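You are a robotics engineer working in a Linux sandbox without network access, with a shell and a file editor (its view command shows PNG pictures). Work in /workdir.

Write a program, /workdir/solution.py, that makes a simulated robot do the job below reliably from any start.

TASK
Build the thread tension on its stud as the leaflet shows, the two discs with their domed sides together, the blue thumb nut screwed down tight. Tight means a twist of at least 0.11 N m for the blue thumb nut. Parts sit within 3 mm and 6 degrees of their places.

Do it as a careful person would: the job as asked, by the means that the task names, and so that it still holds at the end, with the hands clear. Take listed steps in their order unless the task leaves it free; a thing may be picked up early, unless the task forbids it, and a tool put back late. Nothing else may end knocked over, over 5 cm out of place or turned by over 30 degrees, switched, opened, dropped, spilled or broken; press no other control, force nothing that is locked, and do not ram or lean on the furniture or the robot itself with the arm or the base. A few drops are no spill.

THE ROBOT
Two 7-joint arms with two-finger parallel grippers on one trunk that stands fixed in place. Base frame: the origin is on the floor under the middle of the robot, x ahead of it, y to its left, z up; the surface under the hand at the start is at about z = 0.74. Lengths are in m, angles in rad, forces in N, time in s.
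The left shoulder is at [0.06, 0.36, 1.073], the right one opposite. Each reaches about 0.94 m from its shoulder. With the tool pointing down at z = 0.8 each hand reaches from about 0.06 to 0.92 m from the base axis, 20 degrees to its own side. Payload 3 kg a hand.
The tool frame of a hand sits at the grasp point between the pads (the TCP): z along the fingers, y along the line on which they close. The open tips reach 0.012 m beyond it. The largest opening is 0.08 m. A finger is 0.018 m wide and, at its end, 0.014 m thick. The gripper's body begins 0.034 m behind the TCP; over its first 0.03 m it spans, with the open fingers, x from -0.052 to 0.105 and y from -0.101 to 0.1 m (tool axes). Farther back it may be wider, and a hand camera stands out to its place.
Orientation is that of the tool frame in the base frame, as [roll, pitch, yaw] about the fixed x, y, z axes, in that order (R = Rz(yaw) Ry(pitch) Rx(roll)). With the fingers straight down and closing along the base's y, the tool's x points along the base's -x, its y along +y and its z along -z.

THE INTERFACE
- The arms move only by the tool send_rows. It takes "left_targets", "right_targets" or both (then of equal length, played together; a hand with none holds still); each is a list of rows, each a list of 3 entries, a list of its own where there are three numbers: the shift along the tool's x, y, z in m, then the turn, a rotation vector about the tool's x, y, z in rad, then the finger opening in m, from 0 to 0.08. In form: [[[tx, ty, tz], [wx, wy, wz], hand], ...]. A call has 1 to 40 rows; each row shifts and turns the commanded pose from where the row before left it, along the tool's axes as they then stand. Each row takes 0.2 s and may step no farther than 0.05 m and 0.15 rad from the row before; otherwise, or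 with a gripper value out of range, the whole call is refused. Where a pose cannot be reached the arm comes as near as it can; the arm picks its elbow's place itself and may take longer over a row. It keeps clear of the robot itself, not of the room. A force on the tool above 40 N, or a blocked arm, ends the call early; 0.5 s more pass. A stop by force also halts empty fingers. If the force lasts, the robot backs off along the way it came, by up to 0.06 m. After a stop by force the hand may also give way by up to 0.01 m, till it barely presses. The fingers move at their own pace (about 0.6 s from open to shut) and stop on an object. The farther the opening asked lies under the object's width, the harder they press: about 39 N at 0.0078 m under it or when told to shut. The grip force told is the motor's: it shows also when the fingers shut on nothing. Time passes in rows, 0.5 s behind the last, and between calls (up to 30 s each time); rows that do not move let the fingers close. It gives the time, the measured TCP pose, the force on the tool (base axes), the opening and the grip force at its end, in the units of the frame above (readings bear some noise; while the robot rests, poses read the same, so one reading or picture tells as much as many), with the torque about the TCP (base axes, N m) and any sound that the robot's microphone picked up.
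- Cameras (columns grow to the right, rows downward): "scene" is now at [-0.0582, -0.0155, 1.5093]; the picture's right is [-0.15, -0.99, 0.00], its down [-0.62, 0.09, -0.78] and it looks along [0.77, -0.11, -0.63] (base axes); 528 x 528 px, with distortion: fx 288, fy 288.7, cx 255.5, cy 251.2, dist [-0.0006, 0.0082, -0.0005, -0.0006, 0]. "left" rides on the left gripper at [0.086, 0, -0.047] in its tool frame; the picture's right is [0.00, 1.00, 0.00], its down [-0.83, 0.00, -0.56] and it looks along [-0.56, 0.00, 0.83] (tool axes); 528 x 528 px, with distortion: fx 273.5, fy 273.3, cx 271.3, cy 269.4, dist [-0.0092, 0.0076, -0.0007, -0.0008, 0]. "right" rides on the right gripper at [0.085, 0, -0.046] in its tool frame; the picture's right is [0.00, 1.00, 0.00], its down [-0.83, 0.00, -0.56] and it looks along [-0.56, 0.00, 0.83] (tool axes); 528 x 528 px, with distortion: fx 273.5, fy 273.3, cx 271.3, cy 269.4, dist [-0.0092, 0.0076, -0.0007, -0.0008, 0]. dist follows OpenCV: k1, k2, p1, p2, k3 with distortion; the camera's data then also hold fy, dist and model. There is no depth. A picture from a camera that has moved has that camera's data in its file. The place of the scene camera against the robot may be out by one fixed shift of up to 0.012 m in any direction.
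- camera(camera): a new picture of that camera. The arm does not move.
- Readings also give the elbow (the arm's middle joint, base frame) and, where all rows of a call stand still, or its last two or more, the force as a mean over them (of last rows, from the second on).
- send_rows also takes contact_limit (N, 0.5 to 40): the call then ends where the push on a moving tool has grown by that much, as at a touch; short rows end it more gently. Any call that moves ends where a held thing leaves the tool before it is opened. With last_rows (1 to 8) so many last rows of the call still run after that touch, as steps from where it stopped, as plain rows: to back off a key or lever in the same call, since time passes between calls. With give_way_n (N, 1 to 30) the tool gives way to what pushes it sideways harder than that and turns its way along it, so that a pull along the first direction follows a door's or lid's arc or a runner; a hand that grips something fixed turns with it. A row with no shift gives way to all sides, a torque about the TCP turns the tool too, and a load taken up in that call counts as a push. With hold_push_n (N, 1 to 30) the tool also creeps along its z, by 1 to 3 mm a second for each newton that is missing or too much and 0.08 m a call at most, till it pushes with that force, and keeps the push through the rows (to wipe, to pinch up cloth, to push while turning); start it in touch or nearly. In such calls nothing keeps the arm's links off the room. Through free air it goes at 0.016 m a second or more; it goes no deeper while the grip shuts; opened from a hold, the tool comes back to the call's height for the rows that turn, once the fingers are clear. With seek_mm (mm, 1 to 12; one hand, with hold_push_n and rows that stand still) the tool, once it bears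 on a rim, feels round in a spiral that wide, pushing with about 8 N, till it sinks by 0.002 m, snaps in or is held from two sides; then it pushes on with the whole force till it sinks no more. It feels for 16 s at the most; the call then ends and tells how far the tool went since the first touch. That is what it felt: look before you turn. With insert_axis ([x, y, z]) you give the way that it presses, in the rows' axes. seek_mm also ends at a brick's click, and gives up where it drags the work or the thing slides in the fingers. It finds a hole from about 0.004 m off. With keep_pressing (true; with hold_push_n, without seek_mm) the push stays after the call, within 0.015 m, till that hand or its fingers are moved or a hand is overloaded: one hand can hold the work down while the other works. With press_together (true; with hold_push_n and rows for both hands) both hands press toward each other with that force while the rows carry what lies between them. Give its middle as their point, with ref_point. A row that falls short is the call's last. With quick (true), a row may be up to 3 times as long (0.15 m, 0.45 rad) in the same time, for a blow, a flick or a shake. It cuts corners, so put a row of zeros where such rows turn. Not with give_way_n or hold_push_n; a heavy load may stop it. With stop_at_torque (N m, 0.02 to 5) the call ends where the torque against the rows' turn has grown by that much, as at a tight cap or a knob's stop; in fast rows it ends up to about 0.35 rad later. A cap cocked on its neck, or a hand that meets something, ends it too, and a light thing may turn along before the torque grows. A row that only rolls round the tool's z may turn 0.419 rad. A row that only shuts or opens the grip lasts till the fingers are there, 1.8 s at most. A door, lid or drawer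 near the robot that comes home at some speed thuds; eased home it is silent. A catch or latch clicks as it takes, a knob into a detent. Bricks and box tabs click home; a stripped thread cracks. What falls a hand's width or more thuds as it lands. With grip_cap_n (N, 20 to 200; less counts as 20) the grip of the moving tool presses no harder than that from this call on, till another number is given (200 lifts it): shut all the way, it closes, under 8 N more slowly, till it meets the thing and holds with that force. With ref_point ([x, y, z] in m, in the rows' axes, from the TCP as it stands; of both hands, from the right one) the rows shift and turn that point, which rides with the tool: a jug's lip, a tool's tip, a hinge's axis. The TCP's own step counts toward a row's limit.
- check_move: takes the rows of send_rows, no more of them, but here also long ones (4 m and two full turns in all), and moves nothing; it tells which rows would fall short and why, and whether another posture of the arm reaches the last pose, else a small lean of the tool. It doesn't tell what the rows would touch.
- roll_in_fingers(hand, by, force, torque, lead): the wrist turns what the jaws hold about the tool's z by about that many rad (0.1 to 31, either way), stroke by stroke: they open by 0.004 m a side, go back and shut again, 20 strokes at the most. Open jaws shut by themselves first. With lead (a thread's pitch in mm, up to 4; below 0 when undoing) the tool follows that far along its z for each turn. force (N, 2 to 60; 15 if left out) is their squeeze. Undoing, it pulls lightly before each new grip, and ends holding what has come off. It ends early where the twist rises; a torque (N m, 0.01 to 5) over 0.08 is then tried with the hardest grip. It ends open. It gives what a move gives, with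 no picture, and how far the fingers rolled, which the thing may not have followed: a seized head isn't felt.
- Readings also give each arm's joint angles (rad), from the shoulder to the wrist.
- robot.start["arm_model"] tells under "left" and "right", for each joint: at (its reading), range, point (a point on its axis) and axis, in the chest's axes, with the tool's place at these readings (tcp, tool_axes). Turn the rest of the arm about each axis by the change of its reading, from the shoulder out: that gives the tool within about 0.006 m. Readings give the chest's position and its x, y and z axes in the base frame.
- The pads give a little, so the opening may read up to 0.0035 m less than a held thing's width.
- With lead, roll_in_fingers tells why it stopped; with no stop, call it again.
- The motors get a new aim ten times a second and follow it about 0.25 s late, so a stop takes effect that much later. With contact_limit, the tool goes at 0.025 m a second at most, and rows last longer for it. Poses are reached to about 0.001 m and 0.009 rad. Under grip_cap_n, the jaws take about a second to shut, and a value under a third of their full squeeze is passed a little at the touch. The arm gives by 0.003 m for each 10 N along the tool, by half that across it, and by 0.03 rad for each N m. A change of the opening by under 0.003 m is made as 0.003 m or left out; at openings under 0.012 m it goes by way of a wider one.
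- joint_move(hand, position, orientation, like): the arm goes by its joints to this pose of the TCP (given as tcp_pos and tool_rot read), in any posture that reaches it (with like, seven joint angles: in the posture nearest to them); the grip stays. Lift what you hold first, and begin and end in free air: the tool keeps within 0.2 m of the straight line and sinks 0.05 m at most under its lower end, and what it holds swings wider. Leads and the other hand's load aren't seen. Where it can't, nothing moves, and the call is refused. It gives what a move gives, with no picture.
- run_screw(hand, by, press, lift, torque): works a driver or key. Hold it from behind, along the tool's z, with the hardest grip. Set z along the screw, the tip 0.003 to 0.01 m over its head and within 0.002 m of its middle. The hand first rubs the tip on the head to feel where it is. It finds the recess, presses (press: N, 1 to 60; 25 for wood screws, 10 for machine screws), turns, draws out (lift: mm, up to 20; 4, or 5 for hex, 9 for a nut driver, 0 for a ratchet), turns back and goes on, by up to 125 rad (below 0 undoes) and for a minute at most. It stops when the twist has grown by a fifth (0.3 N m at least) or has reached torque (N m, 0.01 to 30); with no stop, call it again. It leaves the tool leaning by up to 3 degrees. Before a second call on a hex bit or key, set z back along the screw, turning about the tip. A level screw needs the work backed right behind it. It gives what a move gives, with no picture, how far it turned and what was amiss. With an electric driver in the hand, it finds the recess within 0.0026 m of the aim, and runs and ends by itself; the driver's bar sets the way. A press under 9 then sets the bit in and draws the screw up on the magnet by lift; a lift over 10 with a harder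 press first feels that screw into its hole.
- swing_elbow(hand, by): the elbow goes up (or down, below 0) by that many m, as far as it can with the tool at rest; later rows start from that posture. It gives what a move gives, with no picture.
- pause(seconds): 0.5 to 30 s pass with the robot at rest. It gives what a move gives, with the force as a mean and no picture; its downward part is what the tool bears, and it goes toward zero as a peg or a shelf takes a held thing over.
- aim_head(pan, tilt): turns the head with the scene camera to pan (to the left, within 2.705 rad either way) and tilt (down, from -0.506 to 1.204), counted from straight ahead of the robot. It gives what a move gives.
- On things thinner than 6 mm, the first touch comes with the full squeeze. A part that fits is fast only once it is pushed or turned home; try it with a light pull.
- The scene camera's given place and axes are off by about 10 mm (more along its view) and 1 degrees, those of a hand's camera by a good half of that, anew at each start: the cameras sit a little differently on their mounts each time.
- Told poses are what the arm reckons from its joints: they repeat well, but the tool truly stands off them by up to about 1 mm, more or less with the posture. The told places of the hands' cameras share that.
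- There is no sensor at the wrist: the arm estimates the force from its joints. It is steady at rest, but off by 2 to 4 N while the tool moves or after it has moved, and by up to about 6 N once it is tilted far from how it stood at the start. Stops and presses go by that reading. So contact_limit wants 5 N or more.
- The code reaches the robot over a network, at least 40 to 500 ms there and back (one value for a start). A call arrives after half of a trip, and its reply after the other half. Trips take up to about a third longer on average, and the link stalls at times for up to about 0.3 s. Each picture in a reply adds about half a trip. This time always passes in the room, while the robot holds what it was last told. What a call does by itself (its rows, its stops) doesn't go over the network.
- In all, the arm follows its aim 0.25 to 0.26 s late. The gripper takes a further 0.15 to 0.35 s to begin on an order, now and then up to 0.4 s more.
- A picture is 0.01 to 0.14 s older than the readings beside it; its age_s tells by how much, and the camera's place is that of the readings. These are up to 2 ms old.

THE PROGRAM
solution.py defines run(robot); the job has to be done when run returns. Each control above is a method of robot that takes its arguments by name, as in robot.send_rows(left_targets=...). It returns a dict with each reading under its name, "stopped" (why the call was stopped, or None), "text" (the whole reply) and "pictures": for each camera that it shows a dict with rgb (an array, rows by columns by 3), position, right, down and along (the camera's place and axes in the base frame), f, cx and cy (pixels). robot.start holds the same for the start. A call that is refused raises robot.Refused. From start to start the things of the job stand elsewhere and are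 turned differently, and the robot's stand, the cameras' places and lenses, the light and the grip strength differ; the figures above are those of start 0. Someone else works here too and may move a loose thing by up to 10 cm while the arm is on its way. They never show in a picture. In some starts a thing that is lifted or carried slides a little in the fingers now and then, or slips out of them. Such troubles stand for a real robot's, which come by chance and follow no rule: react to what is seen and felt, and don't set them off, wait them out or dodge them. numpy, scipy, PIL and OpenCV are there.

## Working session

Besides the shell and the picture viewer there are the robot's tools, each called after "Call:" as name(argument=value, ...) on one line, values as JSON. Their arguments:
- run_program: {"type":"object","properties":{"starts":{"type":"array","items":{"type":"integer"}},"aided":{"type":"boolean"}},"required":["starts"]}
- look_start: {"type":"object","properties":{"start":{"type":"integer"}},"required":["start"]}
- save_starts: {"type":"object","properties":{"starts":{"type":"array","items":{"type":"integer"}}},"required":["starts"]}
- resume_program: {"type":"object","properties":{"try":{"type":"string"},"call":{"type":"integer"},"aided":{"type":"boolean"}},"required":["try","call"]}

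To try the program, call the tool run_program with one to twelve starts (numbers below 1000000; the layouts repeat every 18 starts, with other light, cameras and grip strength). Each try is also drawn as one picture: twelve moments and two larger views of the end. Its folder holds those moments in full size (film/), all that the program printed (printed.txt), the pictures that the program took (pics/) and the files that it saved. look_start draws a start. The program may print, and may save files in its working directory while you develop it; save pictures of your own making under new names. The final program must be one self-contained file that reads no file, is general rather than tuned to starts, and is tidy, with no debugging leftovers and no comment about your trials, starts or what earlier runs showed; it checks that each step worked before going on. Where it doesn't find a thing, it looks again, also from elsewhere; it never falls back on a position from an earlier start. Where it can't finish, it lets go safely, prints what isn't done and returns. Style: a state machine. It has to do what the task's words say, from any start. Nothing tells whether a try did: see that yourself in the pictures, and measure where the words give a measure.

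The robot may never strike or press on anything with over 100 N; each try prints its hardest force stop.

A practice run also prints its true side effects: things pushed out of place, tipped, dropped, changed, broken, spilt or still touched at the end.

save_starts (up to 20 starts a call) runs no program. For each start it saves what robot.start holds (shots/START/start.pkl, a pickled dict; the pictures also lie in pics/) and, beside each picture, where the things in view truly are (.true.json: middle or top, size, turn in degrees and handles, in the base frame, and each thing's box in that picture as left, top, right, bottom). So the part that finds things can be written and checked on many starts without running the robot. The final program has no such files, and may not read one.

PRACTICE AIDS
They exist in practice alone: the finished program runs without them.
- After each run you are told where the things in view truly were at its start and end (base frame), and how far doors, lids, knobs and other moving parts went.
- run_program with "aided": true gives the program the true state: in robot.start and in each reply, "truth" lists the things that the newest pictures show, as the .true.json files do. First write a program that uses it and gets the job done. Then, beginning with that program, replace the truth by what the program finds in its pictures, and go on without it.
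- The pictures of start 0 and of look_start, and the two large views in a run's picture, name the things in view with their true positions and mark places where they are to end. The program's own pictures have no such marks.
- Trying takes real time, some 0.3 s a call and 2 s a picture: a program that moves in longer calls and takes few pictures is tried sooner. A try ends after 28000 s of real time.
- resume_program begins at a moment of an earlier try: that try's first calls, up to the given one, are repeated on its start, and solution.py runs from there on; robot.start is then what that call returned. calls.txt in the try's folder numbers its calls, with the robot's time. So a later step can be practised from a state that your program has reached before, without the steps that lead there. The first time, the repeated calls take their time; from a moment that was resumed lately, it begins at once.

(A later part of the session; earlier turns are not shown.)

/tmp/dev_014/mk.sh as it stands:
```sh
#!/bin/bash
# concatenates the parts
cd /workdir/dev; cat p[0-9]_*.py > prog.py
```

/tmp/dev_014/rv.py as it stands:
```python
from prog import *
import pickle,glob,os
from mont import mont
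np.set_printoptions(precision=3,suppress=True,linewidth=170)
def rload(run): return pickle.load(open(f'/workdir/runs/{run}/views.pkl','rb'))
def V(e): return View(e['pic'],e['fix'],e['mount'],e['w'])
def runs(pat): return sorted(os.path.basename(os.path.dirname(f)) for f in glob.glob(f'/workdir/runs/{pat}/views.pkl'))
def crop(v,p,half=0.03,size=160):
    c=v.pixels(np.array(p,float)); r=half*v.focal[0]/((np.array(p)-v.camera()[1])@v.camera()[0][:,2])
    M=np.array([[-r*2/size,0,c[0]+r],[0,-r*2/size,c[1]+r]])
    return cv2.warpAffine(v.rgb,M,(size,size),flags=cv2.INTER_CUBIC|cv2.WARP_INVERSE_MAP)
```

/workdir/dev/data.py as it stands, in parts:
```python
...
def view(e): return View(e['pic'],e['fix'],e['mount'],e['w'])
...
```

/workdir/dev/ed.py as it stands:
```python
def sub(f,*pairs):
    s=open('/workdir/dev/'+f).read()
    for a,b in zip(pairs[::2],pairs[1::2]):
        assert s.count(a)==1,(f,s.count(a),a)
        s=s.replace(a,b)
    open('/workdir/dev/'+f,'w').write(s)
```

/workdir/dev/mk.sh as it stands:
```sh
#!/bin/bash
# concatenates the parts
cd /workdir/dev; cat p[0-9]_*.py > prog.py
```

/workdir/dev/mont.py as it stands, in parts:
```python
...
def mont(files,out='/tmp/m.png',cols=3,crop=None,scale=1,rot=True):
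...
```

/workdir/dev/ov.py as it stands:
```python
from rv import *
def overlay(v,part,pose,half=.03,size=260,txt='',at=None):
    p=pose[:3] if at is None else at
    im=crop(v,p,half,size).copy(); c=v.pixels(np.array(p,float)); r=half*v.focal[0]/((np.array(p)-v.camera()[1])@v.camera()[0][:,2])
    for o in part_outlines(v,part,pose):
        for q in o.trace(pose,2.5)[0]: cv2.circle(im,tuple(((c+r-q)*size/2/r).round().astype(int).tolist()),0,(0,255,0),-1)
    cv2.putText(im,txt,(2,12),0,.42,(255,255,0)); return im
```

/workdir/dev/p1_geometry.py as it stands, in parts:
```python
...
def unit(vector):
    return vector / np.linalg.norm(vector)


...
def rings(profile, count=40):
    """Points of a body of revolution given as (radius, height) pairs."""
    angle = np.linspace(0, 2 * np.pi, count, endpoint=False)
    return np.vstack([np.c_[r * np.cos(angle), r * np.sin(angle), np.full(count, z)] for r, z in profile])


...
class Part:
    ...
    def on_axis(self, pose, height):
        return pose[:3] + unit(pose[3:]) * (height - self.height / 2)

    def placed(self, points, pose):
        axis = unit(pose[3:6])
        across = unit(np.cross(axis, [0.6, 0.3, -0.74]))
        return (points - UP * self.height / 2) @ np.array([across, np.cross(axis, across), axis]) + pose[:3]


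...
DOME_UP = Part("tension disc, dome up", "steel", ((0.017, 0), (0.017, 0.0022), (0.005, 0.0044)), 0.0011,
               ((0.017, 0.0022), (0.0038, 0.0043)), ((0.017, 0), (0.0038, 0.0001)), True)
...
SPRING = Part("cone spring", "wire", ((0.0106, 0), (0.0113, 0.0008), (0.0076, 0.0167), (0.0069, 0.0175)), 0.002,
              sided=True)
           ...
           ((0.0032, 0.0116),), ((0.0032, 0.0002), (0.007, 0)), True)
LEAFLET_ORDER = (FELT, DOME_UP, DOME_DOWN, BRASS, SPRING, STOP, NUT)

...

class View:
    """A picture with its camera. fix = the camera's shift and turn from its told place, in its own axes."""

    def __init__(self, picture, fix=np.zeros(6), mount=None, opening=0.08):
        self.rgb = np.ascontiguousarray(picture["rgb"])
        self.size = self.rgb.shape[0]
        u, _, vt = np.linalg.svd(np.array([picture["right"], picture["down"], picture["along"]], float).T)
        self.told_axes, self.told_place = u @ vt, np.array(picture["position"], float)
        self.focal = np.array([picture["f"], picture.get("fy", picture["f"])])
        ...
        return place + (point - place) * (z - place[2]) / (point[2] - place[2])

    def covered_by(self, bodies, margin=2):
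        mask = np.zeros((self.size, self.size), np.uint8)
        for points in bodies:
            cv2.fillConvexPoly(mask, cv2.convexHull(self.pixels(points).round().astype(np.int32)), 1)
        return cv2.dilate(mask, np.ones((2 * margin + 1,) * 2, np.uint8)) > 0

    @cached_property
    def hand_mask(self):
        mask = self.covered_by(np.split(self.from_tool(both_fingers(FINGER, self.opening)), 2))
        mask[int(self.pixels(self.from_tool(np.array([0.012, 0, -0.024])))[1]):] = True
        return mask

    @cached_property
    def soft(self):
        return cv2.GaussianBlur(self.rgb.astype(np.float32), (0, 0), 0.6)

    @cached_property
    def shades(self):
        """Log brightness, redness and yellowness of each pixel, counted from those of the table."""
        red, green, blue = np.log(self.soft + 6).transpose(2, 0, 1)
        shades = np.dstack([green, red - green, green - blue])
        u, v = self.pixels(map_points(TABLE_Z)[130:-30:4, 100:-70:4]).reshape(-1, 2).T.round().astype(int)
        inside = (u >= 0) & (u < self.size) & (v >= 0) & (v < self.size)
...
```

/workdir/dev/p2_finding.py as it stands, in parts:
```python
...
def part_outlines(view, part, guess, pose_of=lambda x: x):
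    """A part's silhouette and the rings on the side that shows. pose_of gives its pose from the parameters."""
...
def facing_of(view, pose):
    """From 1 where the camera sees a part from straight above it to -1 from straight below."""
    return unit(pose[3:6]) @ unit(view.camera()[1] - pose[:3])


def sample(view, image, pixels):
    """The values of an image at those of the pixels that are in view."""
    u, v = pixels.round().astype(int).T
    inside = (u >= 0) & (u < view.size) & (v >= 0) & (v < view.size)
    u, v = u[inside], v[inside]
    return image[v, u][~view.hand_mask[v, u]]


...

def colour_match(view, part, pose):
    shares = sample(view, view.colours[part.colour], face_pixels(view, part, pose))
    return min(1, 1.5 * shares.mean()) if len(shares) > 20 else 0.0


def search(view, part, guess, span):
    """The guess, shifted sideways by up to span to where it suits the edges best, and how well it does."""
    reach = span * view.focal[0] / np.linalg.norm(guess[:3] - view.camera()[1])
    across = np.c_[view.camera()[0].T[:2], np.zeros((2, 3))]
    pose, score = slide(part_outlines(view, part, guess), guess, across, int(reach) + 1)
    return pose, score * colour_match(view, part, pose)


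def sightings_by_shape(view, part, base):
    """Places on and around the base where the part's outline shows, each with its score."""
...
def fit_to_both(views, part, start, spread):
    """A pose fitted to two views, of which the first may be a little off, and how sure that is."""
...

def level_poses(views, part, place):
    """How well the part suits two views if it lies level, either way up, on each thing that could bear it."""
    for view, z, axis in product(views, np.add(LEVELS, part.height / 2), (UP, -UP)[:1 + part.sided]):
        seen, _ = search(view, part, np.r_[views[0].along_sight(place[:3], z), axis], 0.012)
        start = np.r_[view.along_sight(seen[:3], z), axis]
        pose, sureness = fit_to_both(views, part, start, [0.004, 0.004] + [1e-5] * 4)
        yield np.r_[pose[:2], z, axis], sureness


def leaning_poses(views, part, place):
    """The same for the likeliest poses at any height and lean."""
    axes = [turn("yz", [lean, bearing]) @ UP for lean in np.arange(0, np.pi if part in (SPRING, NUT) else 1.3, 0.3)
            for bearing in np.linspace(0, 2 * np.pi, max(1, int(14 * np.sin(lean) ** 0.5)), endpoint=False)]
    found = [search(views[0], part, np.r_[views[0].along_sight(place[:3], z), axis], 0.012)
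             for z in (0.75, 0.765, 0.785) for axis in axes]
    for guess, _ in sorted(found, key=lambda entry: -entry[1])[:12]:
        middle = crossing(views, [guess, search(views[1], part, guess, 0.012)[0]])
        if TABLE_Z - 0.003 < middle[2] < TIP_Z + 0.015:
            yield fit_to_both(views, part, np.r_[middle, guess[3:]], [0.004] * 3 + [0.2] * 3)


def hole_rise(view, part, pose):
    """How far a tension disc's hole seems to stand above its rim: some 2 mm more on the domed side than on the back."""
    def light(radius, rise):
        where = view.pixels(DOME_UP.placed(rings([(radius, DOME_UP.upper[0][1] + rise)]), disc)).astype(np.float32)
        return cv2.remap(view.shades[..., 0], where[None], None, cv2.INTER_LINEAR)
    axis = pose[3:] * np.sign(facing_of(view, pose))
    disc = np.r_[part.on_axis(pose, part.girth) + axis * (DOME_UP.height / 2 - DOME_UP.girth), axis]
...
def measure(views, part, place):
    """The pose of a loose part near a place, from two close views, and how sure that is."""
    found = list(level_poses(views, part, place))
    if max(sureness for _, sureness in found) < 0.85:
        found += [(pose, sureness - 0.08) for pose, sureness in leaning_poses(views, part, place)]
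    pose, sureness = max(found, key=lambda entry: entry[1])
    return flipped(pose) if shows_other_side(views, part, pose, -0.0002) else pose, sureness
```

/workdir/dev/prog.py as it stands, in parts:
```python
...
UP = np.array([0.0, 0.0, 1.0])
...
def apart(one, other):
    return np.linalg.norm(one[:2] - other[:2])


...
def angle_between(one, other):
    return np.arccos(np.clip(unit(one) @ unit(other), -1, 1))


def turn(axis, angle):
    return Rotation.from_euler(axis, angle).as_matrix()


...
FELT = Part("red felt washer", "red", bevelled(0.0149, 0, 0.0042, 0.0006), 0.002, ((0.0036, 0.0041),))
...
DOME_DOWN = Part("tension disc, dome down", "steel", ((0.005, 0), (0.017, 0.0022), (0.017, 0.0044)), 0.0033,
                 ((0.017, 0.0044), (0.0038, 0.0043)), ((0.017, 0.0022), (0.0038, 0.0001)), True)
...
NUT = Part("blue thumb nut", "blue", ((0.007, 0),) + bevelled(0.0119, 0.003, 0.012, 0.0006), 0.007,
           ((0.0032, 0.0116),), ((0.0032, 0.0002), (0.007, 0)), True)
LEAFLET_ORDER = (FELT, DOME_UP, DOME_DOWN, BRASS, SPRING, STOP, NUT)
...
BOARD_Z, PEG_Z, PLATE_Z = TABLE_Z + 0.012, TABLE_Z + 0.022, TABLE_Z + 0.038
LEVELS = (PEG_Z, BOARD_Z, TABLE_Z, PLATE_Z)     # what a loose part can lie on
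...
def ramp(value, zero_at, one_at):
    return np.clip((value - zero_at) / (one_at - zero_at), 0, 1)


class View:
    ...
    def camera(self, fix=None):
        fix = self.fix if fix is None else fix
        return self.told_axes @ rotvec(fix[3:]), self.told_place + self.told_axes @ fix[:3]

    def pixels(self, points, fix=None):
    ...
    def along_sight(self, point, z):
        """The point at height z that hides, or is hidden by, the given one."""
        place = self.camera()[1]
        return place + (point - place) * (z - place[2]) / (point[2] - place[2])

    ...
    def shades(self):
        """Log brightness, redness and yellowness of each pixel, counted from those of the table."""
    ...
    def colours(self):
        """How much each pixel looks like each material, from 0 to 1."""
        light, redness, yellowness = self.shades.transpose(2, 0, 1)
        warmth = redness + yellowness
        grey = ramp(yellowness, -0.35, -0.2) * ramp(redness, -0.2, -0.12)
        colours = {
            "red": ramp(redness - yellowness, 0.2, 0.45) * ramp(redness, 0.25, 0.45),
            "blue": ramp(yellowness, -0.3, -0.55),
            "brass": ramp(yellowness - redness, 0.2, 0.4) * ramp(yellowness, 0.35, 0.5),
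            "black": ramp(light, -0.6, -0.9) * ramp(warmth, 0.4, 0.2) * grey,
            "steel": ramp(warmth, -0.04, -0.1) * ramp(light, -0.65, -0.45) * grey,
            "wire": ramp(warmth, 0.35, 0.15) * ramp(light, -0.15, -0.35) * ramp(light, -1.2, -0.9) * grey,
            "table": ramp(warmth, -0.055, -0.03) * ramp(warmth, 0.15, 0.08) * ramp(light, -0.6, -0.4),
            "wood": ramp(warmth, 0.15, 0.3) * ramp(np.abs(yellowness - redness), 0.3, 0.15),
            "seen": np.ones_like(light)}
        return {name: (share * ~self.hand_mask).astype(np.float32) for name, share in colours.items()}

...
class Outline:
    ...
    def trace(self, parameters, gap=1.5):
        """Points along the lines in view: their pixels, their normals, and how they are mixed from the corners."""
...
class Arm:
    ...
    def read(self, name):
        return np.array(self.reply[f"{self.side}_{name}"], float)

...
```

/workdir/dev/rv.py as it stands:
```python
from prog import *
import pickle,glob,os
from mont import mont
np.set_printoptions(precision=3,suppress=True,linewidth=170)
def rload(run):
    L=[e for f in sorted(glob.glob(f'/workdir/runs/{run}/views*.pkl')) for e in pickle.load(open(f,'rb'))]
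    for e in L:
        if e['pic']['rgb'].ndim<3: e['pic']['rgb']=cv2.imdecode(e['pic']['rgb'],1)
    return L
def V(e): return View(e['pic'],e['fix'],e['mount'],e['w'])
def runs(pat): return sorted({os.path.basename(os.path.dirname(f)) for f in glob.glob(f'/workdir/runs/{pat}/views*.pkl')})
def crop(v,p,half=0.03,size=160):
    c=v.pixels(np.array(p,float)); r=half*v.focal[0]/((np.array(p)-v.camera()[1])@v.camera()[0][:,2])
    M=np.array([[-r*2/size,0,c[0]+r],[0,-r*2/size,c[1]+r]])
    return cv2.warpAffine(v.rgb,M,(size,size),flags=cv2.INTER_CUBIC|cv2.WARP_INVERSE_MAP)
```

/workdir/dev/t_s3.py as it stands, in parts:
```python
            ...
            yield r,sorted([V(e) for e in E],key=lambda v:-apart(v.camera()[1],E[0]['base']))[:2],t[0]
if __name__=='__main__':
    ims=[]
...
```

```bash
cd /workdir/dev; cat > cases.py <<'E'
from ov import *
from multiprocessing import Pool
import sys,time
def truth_of(e,near=None):
    part=LEAFLET_ORDER[e['built']]; T=[t for t in e['truth'] if t['name'][:4]==part.name[:4]]
    near=V(e).tcp if near is None else near
    if not T: return None,None
    t=min(T,key=lambda t:np.linalg.norm(np.array(t['centre'])-near)); tl=180-t['tilt'] if part is DOME_DOWN else t['tilt']
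    return np.array(t['centre']),(tl if part.sided else min(tl,180-tl))
def measure_cases(r):
    "(name, part, views, place, centre or None, tilt)"
    L=rload(r); i=0
    if r<'018':
        for b in range(7):
            E=[e for e in L if e['state']=='DROPVIEW' and e['built']==b]
            if len(E)>=2:
                p=E[0]['target']; vs=sorted([V(e) for e in E],key=lambda v:-apart(v.camera()[1],E[0]['base']))[:2]
                c,t=next(x for x in (truth_of(e,p) for e in E) if x[0] is not None)
                yield f'{r[:3]}_{r[9:]}.{b}',LEAFLET_ORDER[b],vs,p+[.003,-.002,0],c,t,E[0]
        return
    seen=[]
    while i+1<len(L):
        a,b=L[i],L[i+1]
        if a['state']==b['state']=='MEASURE':
            part=LEAFLET_ORDER[a['built']]; vs=[V(a),V(b)]; z=PEG_Z+part.height/2
            place=vs[1].tcp+vs[1].tool_axes[:,2]*(z-vs[1].tcp[2])/vs[1].tool_axes[2,2]
            if apart(place,a['target'])<.002: place=a['target'][:3]
            c,t=truth_of(b,place)
            if c is not None and apart(vs[0].along_sight(c,place[2]),place)>.016: c=None
            key=(part.name,None if c is None else tuple(c.round(2)))
            if c is None or seen.count(key)<4: yield f'{r[:3]}_{r[9:]}.v{i}',part,vs,place,c,t,a
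            seen.append(key); i+=1
        i+=1
def over(f,pats):
    R=[r for p in pats for r in runs(p)]
    with Pool(2) as P: return [x for xs in P.map(f,R,1) for x in xs]
E
cat > t_z.py <<'E'
from cases import *
def one(r):
    out=[]
    for n,part,vs,place,c,t,e in measure_cases(r):
        if c is None or t%180: continue
        z=min(np.add(LEVELS,part.height/2),key=lambda z:abs(z-c[2])); ax=UP if t==0 else -UP
        seen,_=search(vs[0],part,np.r_[c[:2],z,ax],.004); st=np.r_[vs[0].along_sight(seen[:3],z),ax]
        p0,s0=fit_to_both(vs,part,st,[.004,.004]+[1e-5]*4); p,s=fit_to_both(vs,part,st,[.004,.004,.001]+[1e-5]*3)
        out.append(f"{e['built']}{e['h'][0]}:{(p[2]-z)*1e3:.1f}({s0:.2f}>{s:.2f})".replace('0.','.'))
    return [r+' '+' '.join(out[:9])]
if __name__=='__main__': print('\n'.join(over(one,['018_*','019_*'])))
E
OMP_NUM_THREADS=1 python3 t_z.py
```

```text
018_start10 0r:-.5(.81>.81) 0l:.0(.98>.98) 1l:.6(.91>.85) 2r:1.5(.92>.73) 3l:-.3(.69>.69) 3l:.2(.94>.94) 4l:-.6(.88>.89) 5l:-.0(1.00>1.00) 6l:-.1(.97>.97)
018_start11 0r:.0(.88>.88) 1r:.6(.77>.72) 1r:.7(.85>.79) 2r:.7(.75>.70) 3r:-.2(.76>.63) 4r:-.8(.69>.73) 4r:-.2(.76>.73) 5r:-.0(.99>.99) 6r:-.6(.99>.97)
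018_start12 0l:.5(.88>.89) 1l:.5(.90>.86) 2r:.9(.76>.75) 2l:.7(.72>.69) 2r:.8(.70>.70) 2r:.7(.70>.70) 2r:.8(.68>.68) 2l:.6(.73>.71) 3l:-.0(.74>.64)
018_start9 0r:-.7(.74>.79) 1r:1.5(.94>.69) 1l:1.0(.78>.76) 2r:1.4(.89>.71) 2r:1.1(.91>.82) 2r:1.4(.90>.72) 2l:1.1(.81>.90) 3l:.0(.65>.59) 3l:.6(.89>.92)
019_start54 0r:-.1(.72>.73) 1r:1.2(.86>.82) 1r:2.0(.88>.66) 1r:1.1(.76>.77) 2r:1.8(.90>.68) 3r:.3(.59>.57) 4r:.6(.88>.88) 4r:.3(.86>.85) 4r:.3(.84>.84)
019_start55 0l:-.6(.72>.84) 1r:1.1(.80>.70) 1l:.2(.80>.80) 1r:.7(.77>.70) 1l:-.2(.84>.84) 2r:1.0(.80>.70) 2l:-.2(.73>.70) 4l:-1.3(.77>.93) 4l:-.8(.72>.82)
019_start56 0r:-.1(.77>.78) 1r:1.6(.80>.67) 1l:.4(.88>.84) 1l:-.0(.84>.84) 2r:1.6(.79>.66) 2r:.8(.70>.70) 3r:.2(.65>.61) 3r:1.0(.94>.97) 4l:-.8(.91>.93)
019_start57 0l:-.9(.81>.88) 1l:.2(.69>.68) 1l:.1(.82>.82) 1l:.2(.70>.68) 1l:-.8(.68>.70) 1l:.0(.87>.86) 1l:.4(.71>.68) 1l:-.7(.84>.86) 2l:.1(.69>.69)
019_start58 0r:.5(.79>.80) 1r:1.4(.75>.70) 1l:.8(.93>.80) 1r:1.2(.75>.69) 1r:.8(.66>.67) 1r:1.3(.76>.81) 2r:1.2(.79>.73) 3r:.3(.84>.60) 4l:.0(.87>.87)
019_start59 0r:-.1(.75>.76) 0r:.3(.99>.99) 1r:1.2(.78>.70) 1r:.9(.89>.82) 1r:1.2(.79>.70) 1r:.9(.68>.66) 1r:.8(.81>.78) 1r:.9(.89>.90) 2r:1.1(.79>.70)
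019_start60 0r:-.9(.78>.83) 0r:-.1(.95>.95) 1l:1.1(.92>.80) 1r:.5(.71>.68) 1l:.9(.73>.67) 1r:.6(.81>.80) 2r:.6(.73>.69) 2r:-.1(.71>.70) 3l:-.9(.69>.70)
019_start61 0r:-.0(.88>.87) 1l:.2(.86>.83) 1r:1.2(.80>.70) 1r:1.5(.85>.68) 1l:-.2(.76>.76) 1l:-.2(.80>.82) 1l:.2(.86>.84) 2r:1.4(.81>.71) 3l:-.8(.67>.68)
```

```bash
cd /workdir/dev; cat > t_z2.py <<'E'
from cases import *
def one(r):
    out=[]; done=set()
    for n,part,vs,place,c,t,e in measure_cases(r):
        if c is None or t%180 or abs(c[2]-.764)>.002 or e['built'] not in(0,2,3) or e['built'] in done: continue
        done.add(e['built']); z=PEG_Z+part.height/2; ax=UP if t==0 else -UP
        seen,_=search(vs[0],part,np.r_[c[:2],z,ax],.004); st=np.r_[vs[0].along_sight(seen[:3],z),ax]
        p0,s0=fit_to_both(vs,part,st,[.004,.004]+[1e-5]*4)
        out+=[overlay(v,part,p0,.022,250,f'{n} {s0:.2f}') for v in vs]
    return out
if __name__=='__main__': mont(over(one,['019_start54','019_start60','018_start9']),cols=6,rot=False)
E
OMP_NUM_THREADS=1 python3 t_z2.py
```

```text
(no output)
```

View /tmp/m.png

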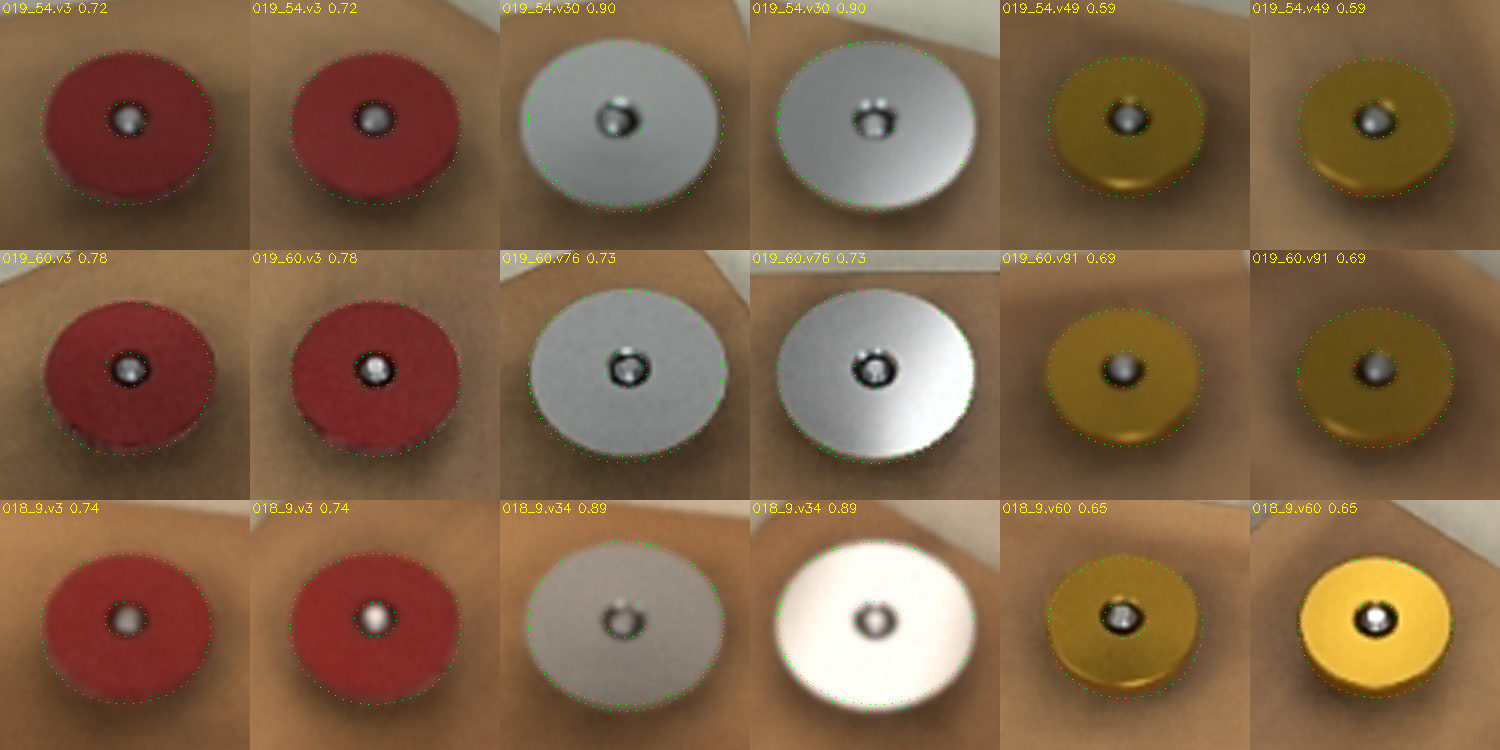

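```bash
cd /workdir/dev; cat > t_w.py <<'E'
from cases import *
def rough(v):
    light=v.shades[...,0]; r=cv2.GaussianBlur(abs(light-cv2.medianBlur(light,5)),(0,0),1.5)
    g=cv2.GaussianBlur(abs(light-cv2.GaussianBlur(light,(0,0),2)),(0,0),2)
    return r,g
rows=[[],[],[],[]]
for r,I in(('019_start56',(68,69,71)),('019_start59',(84,86)),('019_start55',(67,85)),('019_start54',(79,82,86))):
    L=rload(r)
    for i in I:
        v=V(L[i]); c,_=truth_of(L[i]); a,b=rough(v); rgb=v.rgb
        for row,im in zip(rows,(None,v.colours['wire'],a/.04,b/.08)):
            v.rgb=rgb if im is None else np.dstack([(im.clip(0,1)*255).astype(np.uint8)]*3); row.append(crop(v,c,.045,155))
        print(r,i,np.median(a).round(4),np.median(b).round(4))
mont(sum(rows,[]),cols=10,rot=False)
E
python3 t_w.py
```

```text
019_start56 68 0.0024 0.0028
019_start56 69 0.0021 0.0026
019_start56 71 0.0026 0.004
019_start59 84 0.0039 0.0046
019_start59 86 0.004 0.0053
019_start55 67 0.0019 0.0024
019_start55 85 0.0018 0.0023
019_start54 79 0.0018 0.0024
019_start54 82 0.0023 0.0033
019_start54 86 0.0021 0.0027
```

View /tmp/m.png

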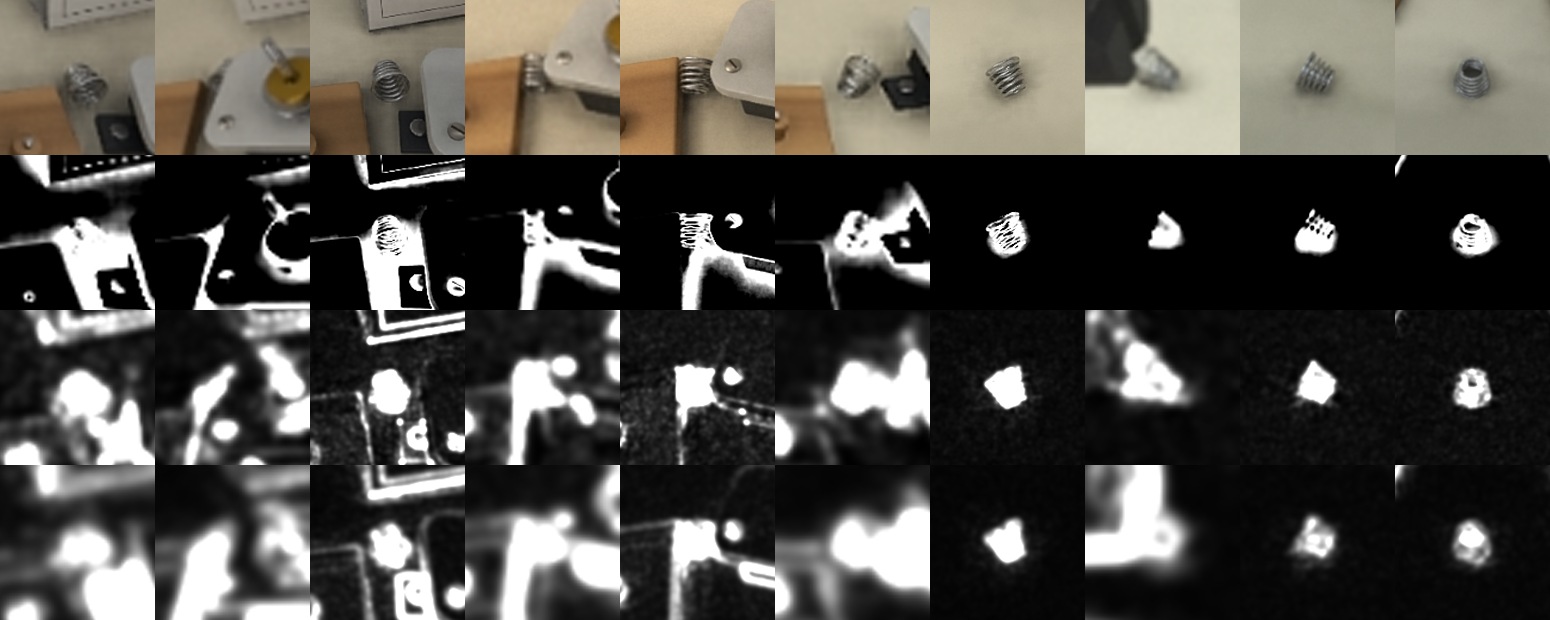

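```bash
cd /workdir/dev; cp prog.py prog_019.py; cat > t_m.py <<'E'
from cases import *
import collections
ONLY=sys.argv[1] if len(sys.argv)>1 else '0123456'
def one(r):
    out=[]
    for n,part,vs,place,c,t,e in measure_cases(r):
        if str(e['built']) not in ONLY: continue
        t0=time.time(); pose,s=measure(vs,part,place); lean=np.degrees(angle_between(pose[3:],UP))
        if not part.sided: lean=min(lean,180-lean)
        out.append(dict(n=n,b=e['built'],s=s,err=None if c is None else np.linalg.norm(pose[:3]-c)*1e3,lean=lean,t=t,dt=time.time()-t0,ims=[overlay(v,part,pose,.025,130,f'{n[4:]} {s:.2f}') for v in vs]))
    return out
if __name__=='__main__':
    R=over(one,sys.argv[2:] or ['017_*','018_*','019_*']); ims=[]; bad=[]
    for r in R:
        if (r['err'] is None and r['s']>.35) or (r['err'] is not None and (r['err']>3 or abs(r['lean']-r['t'])>(15 if r['t']%180 else 1) or r['s']<.5)):
            bad.append(f"{r['n']} b{r['b']} s{r['s']:.2f} "+('FALSE' if r['err'] is None else f"e{r['err']:.1f} {r['lean']:.0f}/{r['t']}")); ims+=r['ims']
    print(' | '.join(bad))
    for b in range(7):
        T=[r for r in R if r['b']==b and r['err'] is not None]; F=[r['s'] for r in R if r['b']==b and r['err'] is None]
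        if T: print(b,len(T),'s',np.percentile([r['s'] for r in T],[0,10,50]),'err',np.percentile([r['err'] for r in T],[50,90,100]).round(1),'false',len(F),round(max(F+[0]),2),'t',round(max(r['dt'] for r in T),1))
    if ims: mont(ims[:72],cols=12,rot=False)
E
echo before; OMP_NUM_THREADS=1 python3 t_m.py 4
python3 - <<'E'
from ed import sub
sub('p1_geometry.py',
"""        colours = {
""","""        ripple = ndimage.grey_opening(ndimage.grey_closing(np.abs(light - cv2.medianBlur(light, 5)), 5), 5)
        colours = {
""",
"""ramp(warmth, 0.35, 0.15) * ramp(light, -0.15, -0.35) * ramp(light, -1.2, -0.9) * grey,""",
"""ramp(warmth, 0.35, 0.15) * ramp(ripple - 2 * np.median(ripple), 0.008, 0.025) * grey,""")
s=open('p2_finding.py').read()
a=s.index('def sample(view'); b=s.index('def search(view')
s=s[:a]+'''def colour_match(view, part, pose):
    """How well the part's colour fills its silhouette without spilling over it, from 0 to 1."""
    def share(pixels):
        return cv2.remap(view.colours[part.colour], pixels[None].astype(np.float32), None, cv2.INTER_LINEAR)
    rim, outward, _ = part_outlines(view, part, pose)[0].trace(pose, gap=3)
    if len(rim) < 8:
        return 0.0
    spokes = rim - view.pixels(pose[:3])
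    inside = np.mean([share(rim - spokes * depth) for depth in (0.2, 0.3, 0.4, 0.5)])
    spill = share(rim + 2.5 * outward) - share(rim + 2.5 * outward + 0.5 * spokes)
    return min(1, 1.5 * inside) * (1 - spill.clip(0).mean())


'''+s[b:]
open('p2_finding.py','w').write(s)
sub('p2_finding.py',
"""            yield fit_to_both(views, part, np.r_[middle, guess[3:]], [0.004] * 3 + [0.2] * 3)
""","""            yield fit_to_both(views, part, np.r_[middle, guess[3:]], [0.004] * 3 + [0.2] * 3)


def settled(part, pose):
    \"\"\"The pose, made level where it is nearly so and nearly at the height of something that could bear it.\"\"\"
    z = min(np.add(LEVELS, part.height / 2), key=lambda z: abs(z - pose[2]))
    return np.r_[pose[:2], z, UP * np.sign(pose[5])] if abs(pose[5]) > 0.98 and abs(z - pose[2]) < 0.004 else pose
""",
"""[(pose, sureness - 0.08) for pose, sureness in leaning_poses""","""[(settled(part, pose), sureness - 0.08) for pose, sureness in leaning_poses""")
E
./mk.sh; python3 - <<'E'
from cases import *
L=rload('019_start60'); v=V(L[3]); p=L[5]['target']; rim,n,_=part_outlines(v,FELT,p)[0].trace(p,3); print('outward?',np.sign(((rim-v.pixels(p[:3]))*n).sum(1)).mean())
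E
echo after; OMP_NUM_THREADS=1 python3 t_m.py 4
```

```text
before
018_11.v61 b4 s0.43 FALSE | 019_54.v82 b4 s0.62 e2.3 0/104 | 019_54.v92 b4 s0.77 e0.9 6/0 | 019_54.v97 b4 s0.78 e0.3 7/0 | 019_54.v103 b4 s0.75 e0.5 6/0 | 019_55.v63 b4 s0.55 e3.3 0/16 | 019_55.v70 b4 s0.65 e8.0 39/104 | 019_55.v85 b4 s0.57 e4.0 39/104 | 019_55.v91 b4 s0.71 e3.8 29/104 | 019_55.v95 b4 s0.78 e1.4 3/0 | 019_56.v87 b4 s0.65 e0.9 0/104 | 019_56.v89 b4 s0.66 e4.0 48/104 | 019_56.v93 b4 s0.63 e4.0 83/104 | 019_59.v87 b4 s0.40 FALSE | 019_59.v89 b4 s0.41 FALSE | 019_59.v91 b4 s0.39 FALSE | 019_59.v93 b4 s0.44 FALSE | 019_59.v111 b4 s0.38 FALSE | 019_59.v113 b4 s0.65 FALSE | 019_59.v115 b4 s0.63 FALSE | 019_59.v117 b4 s0.58 FALSE | 019_59.v119 b4 s0.63 FALSE | 019_59.v121 b4 s0.60 FALSE | 019_59.v123 b4 s0.66 FALSE | 019_59.v125 b4 s0.66 FALSE | 019_59.v127 b4 s0.64 FALSE | 019_59.v129 b4 s0.60 FALSE | 019_59.v131 b4 s0.61 FALSE | 019_59.v133 b4 s0.63 FALSE | 019_59.v135 b4 s0.67 FALSE | 019_59.v137 b4 s0.63 FALSE | 019_59.v139 b4 s0.66 FALSE | 019_59.v142 b4 s0.68 FALSE | 019_60.v151 b4 s0.64 e3.1 12/104
4 41 s [0.55  0.633 0.772] err [1.4 3.8 8. ] false 32 0.68 t 1.2
outward? 1.0
after
019_54.v82 b4 s0.59 e3.5 97/104 | 019_55.v63 b4 s0.50 e3.3 0/16 | 019_55.v70 b4 s0.49 e3.3 0/104 | 019_55.v85 b4 s0.46 e0.8 0/104 | 019_56.v73 b4 s0.47 e2.4 93/104 | 019_56.v75 b4 s0.50 e1.7 101/104 | 019_56.v87 b4 s0.44 e0.9 0/104 | 019_56.v89 b4 s0.41 e0.7 0/104 | 019_56.v91 b4 s0.47 e2.2 99/104 | 019_56.v93 b4 s0.37 e7.5 69/104 | 019_59.v113 b4 s0.46 FALSE | 019_59.v115 b4 s0.41 FALSE | 019_59.v117 b4 s0.45 FALSE | 019_59.v119 b4 s0.49 FALSE | 019_59.v121 b4 s0.43 FALSE | 019_59.v123 b4 s0.42 FALSE | 019_59.v125 b4 s0.42 FALSE | 019_59.v127 b4 s0.48 FALSE | 019_59.v129 b4 s0.44 FALSE | 019_59.v131 b4 s0.46 FALSE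 | 019_59.v133 b4 s0.44 FALSE | 019_59.v135 b4 s0.48 FALSE | 019_59.v137 b4 s0.45 FALSE | 019_59.v139 b4 s0.47 FALSE | 019_59.v142 b4 s0.48 FALSE | 019_60.v151 b4 s0.54 e3.1 12/104 | 019_60.v159 b4 s0.46 e0.6 180/180
4 41 s [0.369 0.456 0.77 ] err [1.2 3.1 7.5] false 32 0.49 t 1.2
```

View /tmp/m.png

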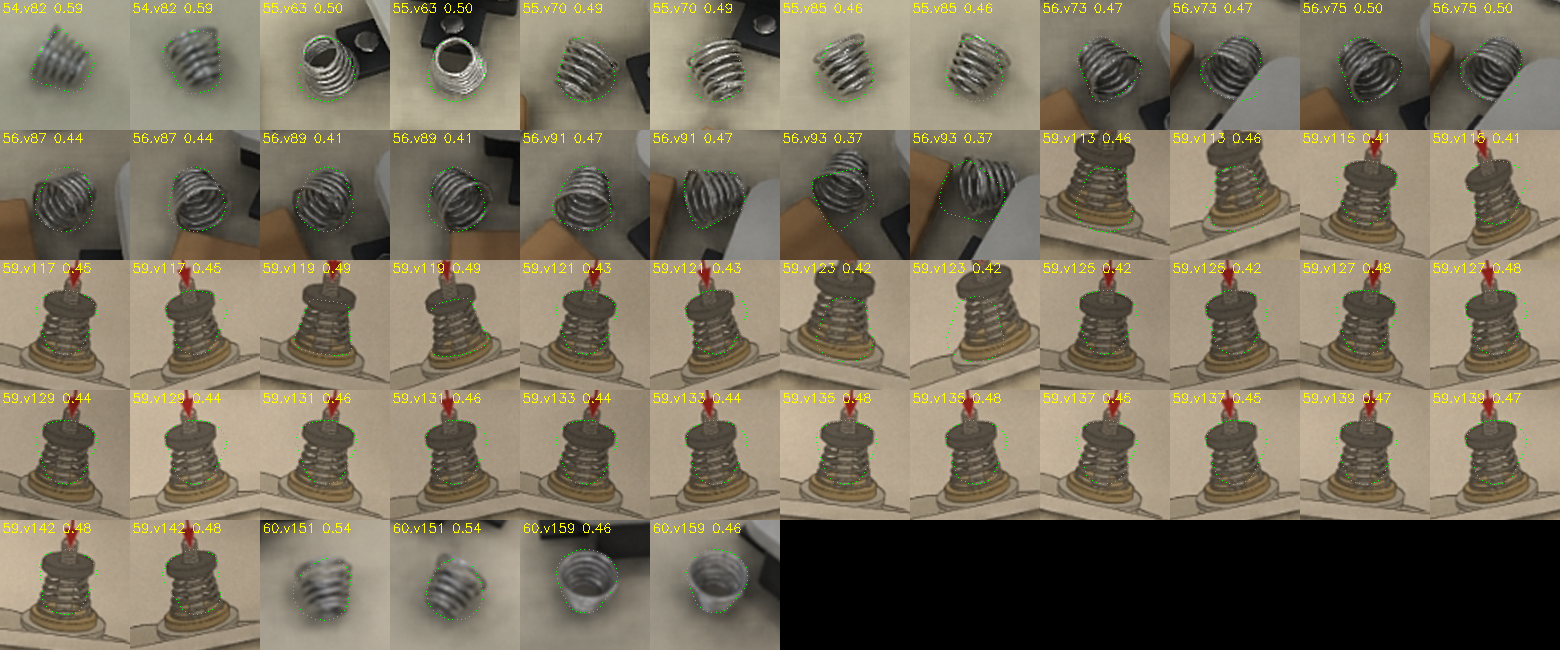

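```bash
cd /workdir/dev; python3 - <<'E'
from ed import sub
sub('p1_geometry.py',
"""    @cached_property
    def edge_maps(self):
        \"\"\"How clearly an edge runs through each pixel, for eight directions of its normal.\"\"\"
        blurred = cv2.GaussianBlur(self.soft, (0, 0), 1.0)
        gx, gy = (cv2.Sobel(blurred, cv2.CV_32F, *order) / 8 for order in ((1, 0), (0, 1)))
""","""    @cached_property
    def slopes(self):
        return np.dstack(gradients(self.soft[..., 1]))

    @cached_property
    def edge_maps(self):
        \"\"\"How clearly an edge runs through each pixel, for eight directions of its normal.\"\"\"
        gx, gy = gradients(cv2.GaussianBlur(self.soft, (0, 0), 1.0))
""",
"""class View:""","""def gradients(image):
    return [cv2.Sobel(image, cv2.CV_32F, *order) / 8 for order in ((1, 0), (0, 1))]


def sample(image, pixels):
    return cv2.remap(image, pixels[None].astype(np.float32), None, cv2.INTER_LINEAR)[0]


class View:""",
"""LEAFLET_ORDER = (""","""COILS = rings([(0.0108 - 0.22 * z, z) for z in np.linspace(0.001, 0.0165, 7)], 24)
LEAFLET_ORDER = (""")
s=open('p2_finding.py').read()
a=s.index('def colour_match('); b=s.index('def search(view')
s=s[:a]+'''def coil_match(view, pose):
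    """How well the picture's grain runs along the coils of a spring in this pose, from 0 to 1."""
    points, axis = SPRING.placed(COILS, pose), unit(pose[3:])
    sight, along = view.camera()[1] - pose[:3], np.cross(axis, points - pose[:3])
    facing = facing_of(view, pose)
    end, mouth = SPRING.on_axis(pose, SPRING.height * (facing > 0)), 0.006 if facing > 0 else 0.01
    through_mouth = points - end - np.outer((points - end) @ axis / (sight @ axis + 1e-9), sight)
    shown = (np.cross(along, axis) @ sight > -0.002 * axis @ sight) | (np.linalg.norm(through_mouth, axis=1) < mouth)
    pixels = view.pixels(points[shown])
    run = view.pixels(points[shown] + 0.01 * along[shown]) - pixels
    slope = sample(view.slopes, pixels)
    astray = ((slope * run).sum(1) ** 2 / ((run ** 2).sum(1) + 1e-12)).sum() / ((slope ** 2).sum() + 1e-9)
    return ramp(astray, 0.7, 0.1)


def likeness(view, part, pose):
    """How well the part's material fills its silhouette without spilling over it, from 0 to 1."""
    rim, outward, _ = part_outlines(view, part, pose)[0].trace(pose, gap=3)
    if len(rim) < 8:
        return 0.0
    colour, spokes = view.colours[part.colour], rim - view.pixels(pose[:3])
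    inside = np.mean([sample(colour, rim - spokes * depth) for depth in (0.2, 0.3, 0.4, 0.5)])
    spill = sample(colour, rim + 2.5 * outward) - sample(colour, rim + 2.5 * outward + 0.5 * spokes)
    return min(1, 1.5 * inside) * (1 - spill.clip(0).mean()) * (coil_match(view, pose) if part is SPRING else 1)


'''+s[b:]
s=s.replace('colour_match','likeness')
open('p2_finding.py','w').write(s)
sub('p2_finding.py',"""        where = view.pixels(DOME_UP.placed(rings([(radius, DOME_UP.upper[0][1] + rise)]), disc)).astype(np.float32)
        return cv2.remap(view.shades[..., 0], where[None], None, cv2.INTER_LINEAR)
""","""        return sample(view.shades, view.pixels(DOME_UP.placed(rings([(radius, DOME_UP.upper[0][1] + rise)]), disc)))[:, 0]
""")
E
./mk.sh; sed -i "s/        if str(e\['built'\]) not in ONLY: continue/        if str(e['built']) not in ONLY or (n.startswith('019_59.v') and int(n[8:])>117): continue/" t_m.py; OMP_NUM_THREADS=1 python3 t_m.py 4
```

```text
017_38.4 b4 s0.43 e0.6 96/104 | 019_54.v82 b4 s0.34 e7.2 114/104 | 019_55.v63 b4 s0.46 e3.3 0/16 | 019_55.v70 b4 s0.33 e3.3 0/104 | 019_55.v85 b4 s0.36 e5.3 99/104 | 019_56.v73 b4 s0.38 e2.4 93/104 | 019_56.v75 b4 s0.43 e1.7 101/104 | 019_56.v77 b4 s0.49 e1.7 105/104 | 019_56.v87 b4 s0.39 e3.1 96/104 | 019_56.v89 b4 s0.29 e4.2 180/104 | 019_56.v91 b4 s0.44 e2.5 98/104 | 019_56.v93 b4 s0.28 e6.7 102/104 | 019_60.v151 b4 s0.34 e2.9 0/104 | 019_60.v159 b4 s0.39 e0.6 180/180
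4 41 s [0.285 0.339 0.656] err [1.4 3.3 7.2] false 20 0.34 t 1.3
```

```bash
cd /workdir/dev; cat > t_ly.py <<'E'
from cases import *
def one(r):
    out=[]
    for n,part,vs,place,c,t,e in measure_cases(r):
        if part is not SPRING or c is None or t!=104 or n[4:] not in('38.4','54.v82','55.v70','55.v85','55.v91','56.v71','56.v89','60.v151','56.v87'): continue
        B=np.arange(0,6.28,.1); P=[np.r_[c,turn('yz',[np.radians(104),b])@UP] for b in B]
        m=[np.mean([coil_match(v,p) for v in vs])*np.mean([search(v,part,p,.002)[1] for v in vs]) for p in P]; p=P[np.argmax(m)]
        q,s=fit_to_both(vs,part,p,[.004]*3+[.2]*3)
        print(n,'coil',[round(float(coil_match(v,p)),2) for v in vs],'lik',[round(float(likeness(v,part,q)),2) for v in vs],'s %.2f'%s,((q-p)[:3]*1e3).round(1),round(np.degrees(angle_between(p[3:],q[3:]))),'standing coil',[round(float(coil_match(v,np.r_[c,UP])),2) for v in vs])
        out+=[overlay(v,part,p,.018,250,n) for v in vs]
    return out
if __name__=='__main__': mont(over(one,['017_*','019_*']),cols=6,rot=False)
E
OMP_NUM_THREADS=1 python3 t_ly.py
```

```text
019_54.v82 coil [0.46, 0.79] lik [0.54, 0.82] s 0.41 [0.5 1.2 0.9] 6 standing coil [0.38, 0.66]
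019_56.v71 coil [0.93, 0.89] lik [0.78, 0.7] s 0.59 [-0.4  0.  -0.8] 4 standing coil [0.73, 0.51]
019_56.v87 coil [0.73, 0.82] lik [0.63, 0.73] s 0.57 [ 0.5 -0.7 -2.3] 3 standing coil [0.56, 0.54]
019_56.v89 coil [0.93, 0.81] lik [0.64, 0.67] s 0.48 [ 0.4 -1.  -2.6] 8 standing coil [0.68, 0.5]
```

View /tmp/m.png

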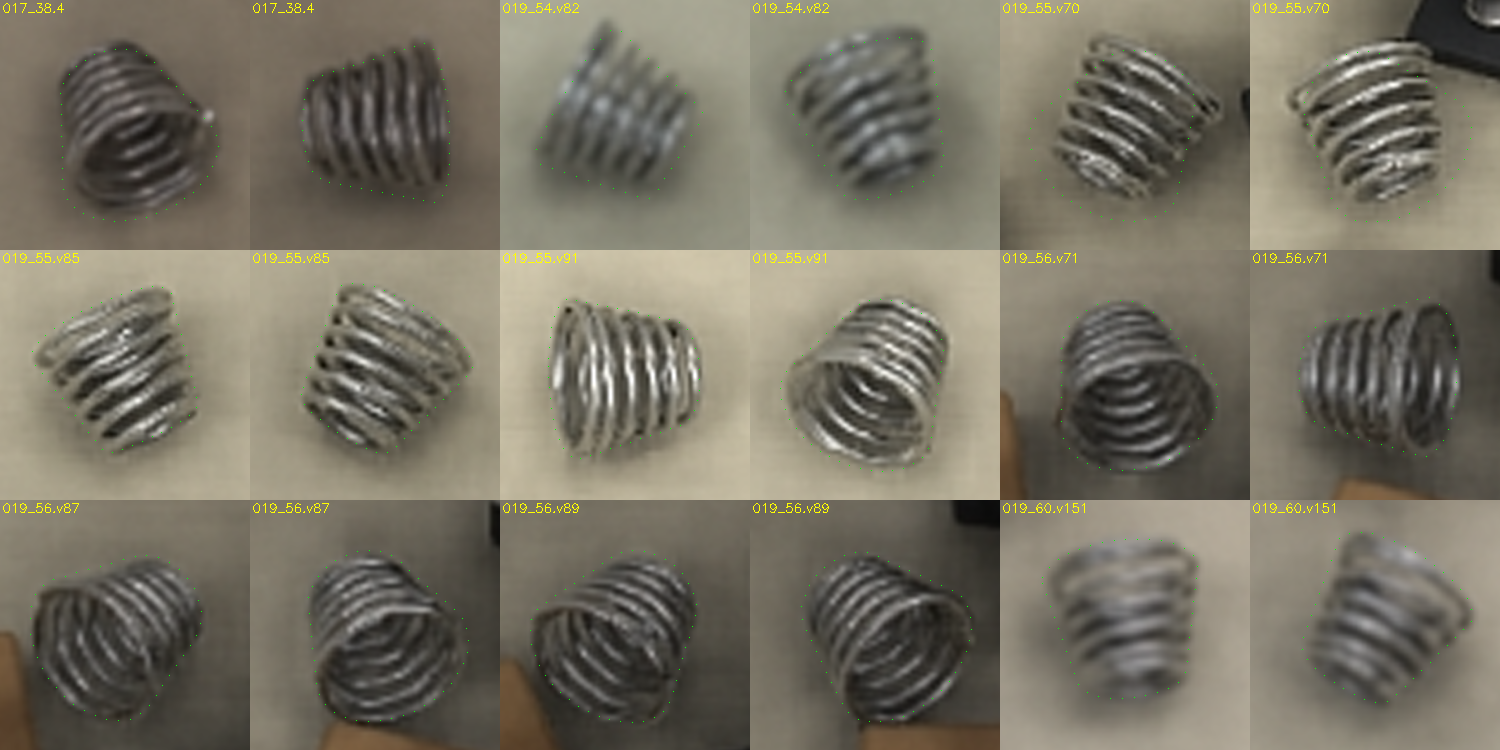

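```bash
cd /workdir/dev; python3 - <<'E'
from ed import sub
s=open('p2_finding.py').read()
a=s.index('def level_poses('); b=s.index('def leaning_poses(')
s=s[:a]+'''def resting_poses(views, part, place, rise, axes):
    """How well the part suits two views, with each of these axes and its middle that far above what bears it."""
    for view, z, axis in product(views, np.add(LEVELS, rise), axes):
        seen, _ = search(view, part, np.r_[views[0].along_sight(place[:3], z), axis], 0.012)
        start = np.r_[view.along_sight(seen[:3], z), axis]
        pose, sureness = fit_to_both(views, part, start, [0.004, 0.004] + [1e-5] * 4)
        yield np.r_[pose[:2], z, axis], sureness


'''+s[b:]
open('p2_finding.py','w').write(s)
sub('p2_finding.py',"""    found = list(level_poses(views, part, place))
    if max(sureness for _, sureness in found) < 0.85:
""","""    found = list(resting_poses(views, part, place, part.height / 2, (UP, -UP)[:1 + part.sided]))
    if max(sureness for _, sureness in found) < 0.85:
        if part is SPRING:
            found += resting_poses(views, part, place, 0.009, axes_leaning(1.82, 24))    # on its side
""",
"""    axes = [turn("yz", [lean, bearing]) @ UP for lean in np.arange(0, np.pi if part in (SPRING, NUT) else 1.3, 0.3)
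            for bearing in np.linspace(0, 2 * np.pi, max(1, int(14 * np.sin(lean) ** 0.5)), endpoint=False)]
""","""    axes = [axis for lean in np.arange(0, np.pi if part in (SPRING, NUT) else 1.3, 0.3)
            for axis in axes_leaning(lean, max(1, int(14 * np.sin(lean) ** 0.5)))]
""",
"def resting_poses(","""def axes_leaning(lean, count):
    return rings([(np.sin(lean), np.cos(lean))], count)


def resting_poses(""","ramp(astray, 0.7, 0.1)","ramp(astray, 0.65, 0.18)")
E
./mk.sh; OMP_NUM_THREADS=1 python3 t_m.py 4
```

```text
019_54.v82 b4 s0.39 e1.2 104/104 | 019_55.v63 b4 s0.49 e3.3 0/16 | 019_55.v70 b4 s0.44 e1.5 104/104 | 019_56.v73 b4 s0.44 e0.2 104/104 | 019_56.v75 b4 s0.47 e1.7 101/104 | 019_56.v93 b4 s0.44 e1.4 104/104 | 019_59.v113 b4 s0.38 FALSE | 019_60.v151 b4 s0.50 e0.6 104/104 | 019_60.v159 b4 s0.43 e0.6 180/180
4 41 s [0.391 0.444 0.74 ] err [0.8 1.7 3.3] false 20 0.38 t 4.5
```

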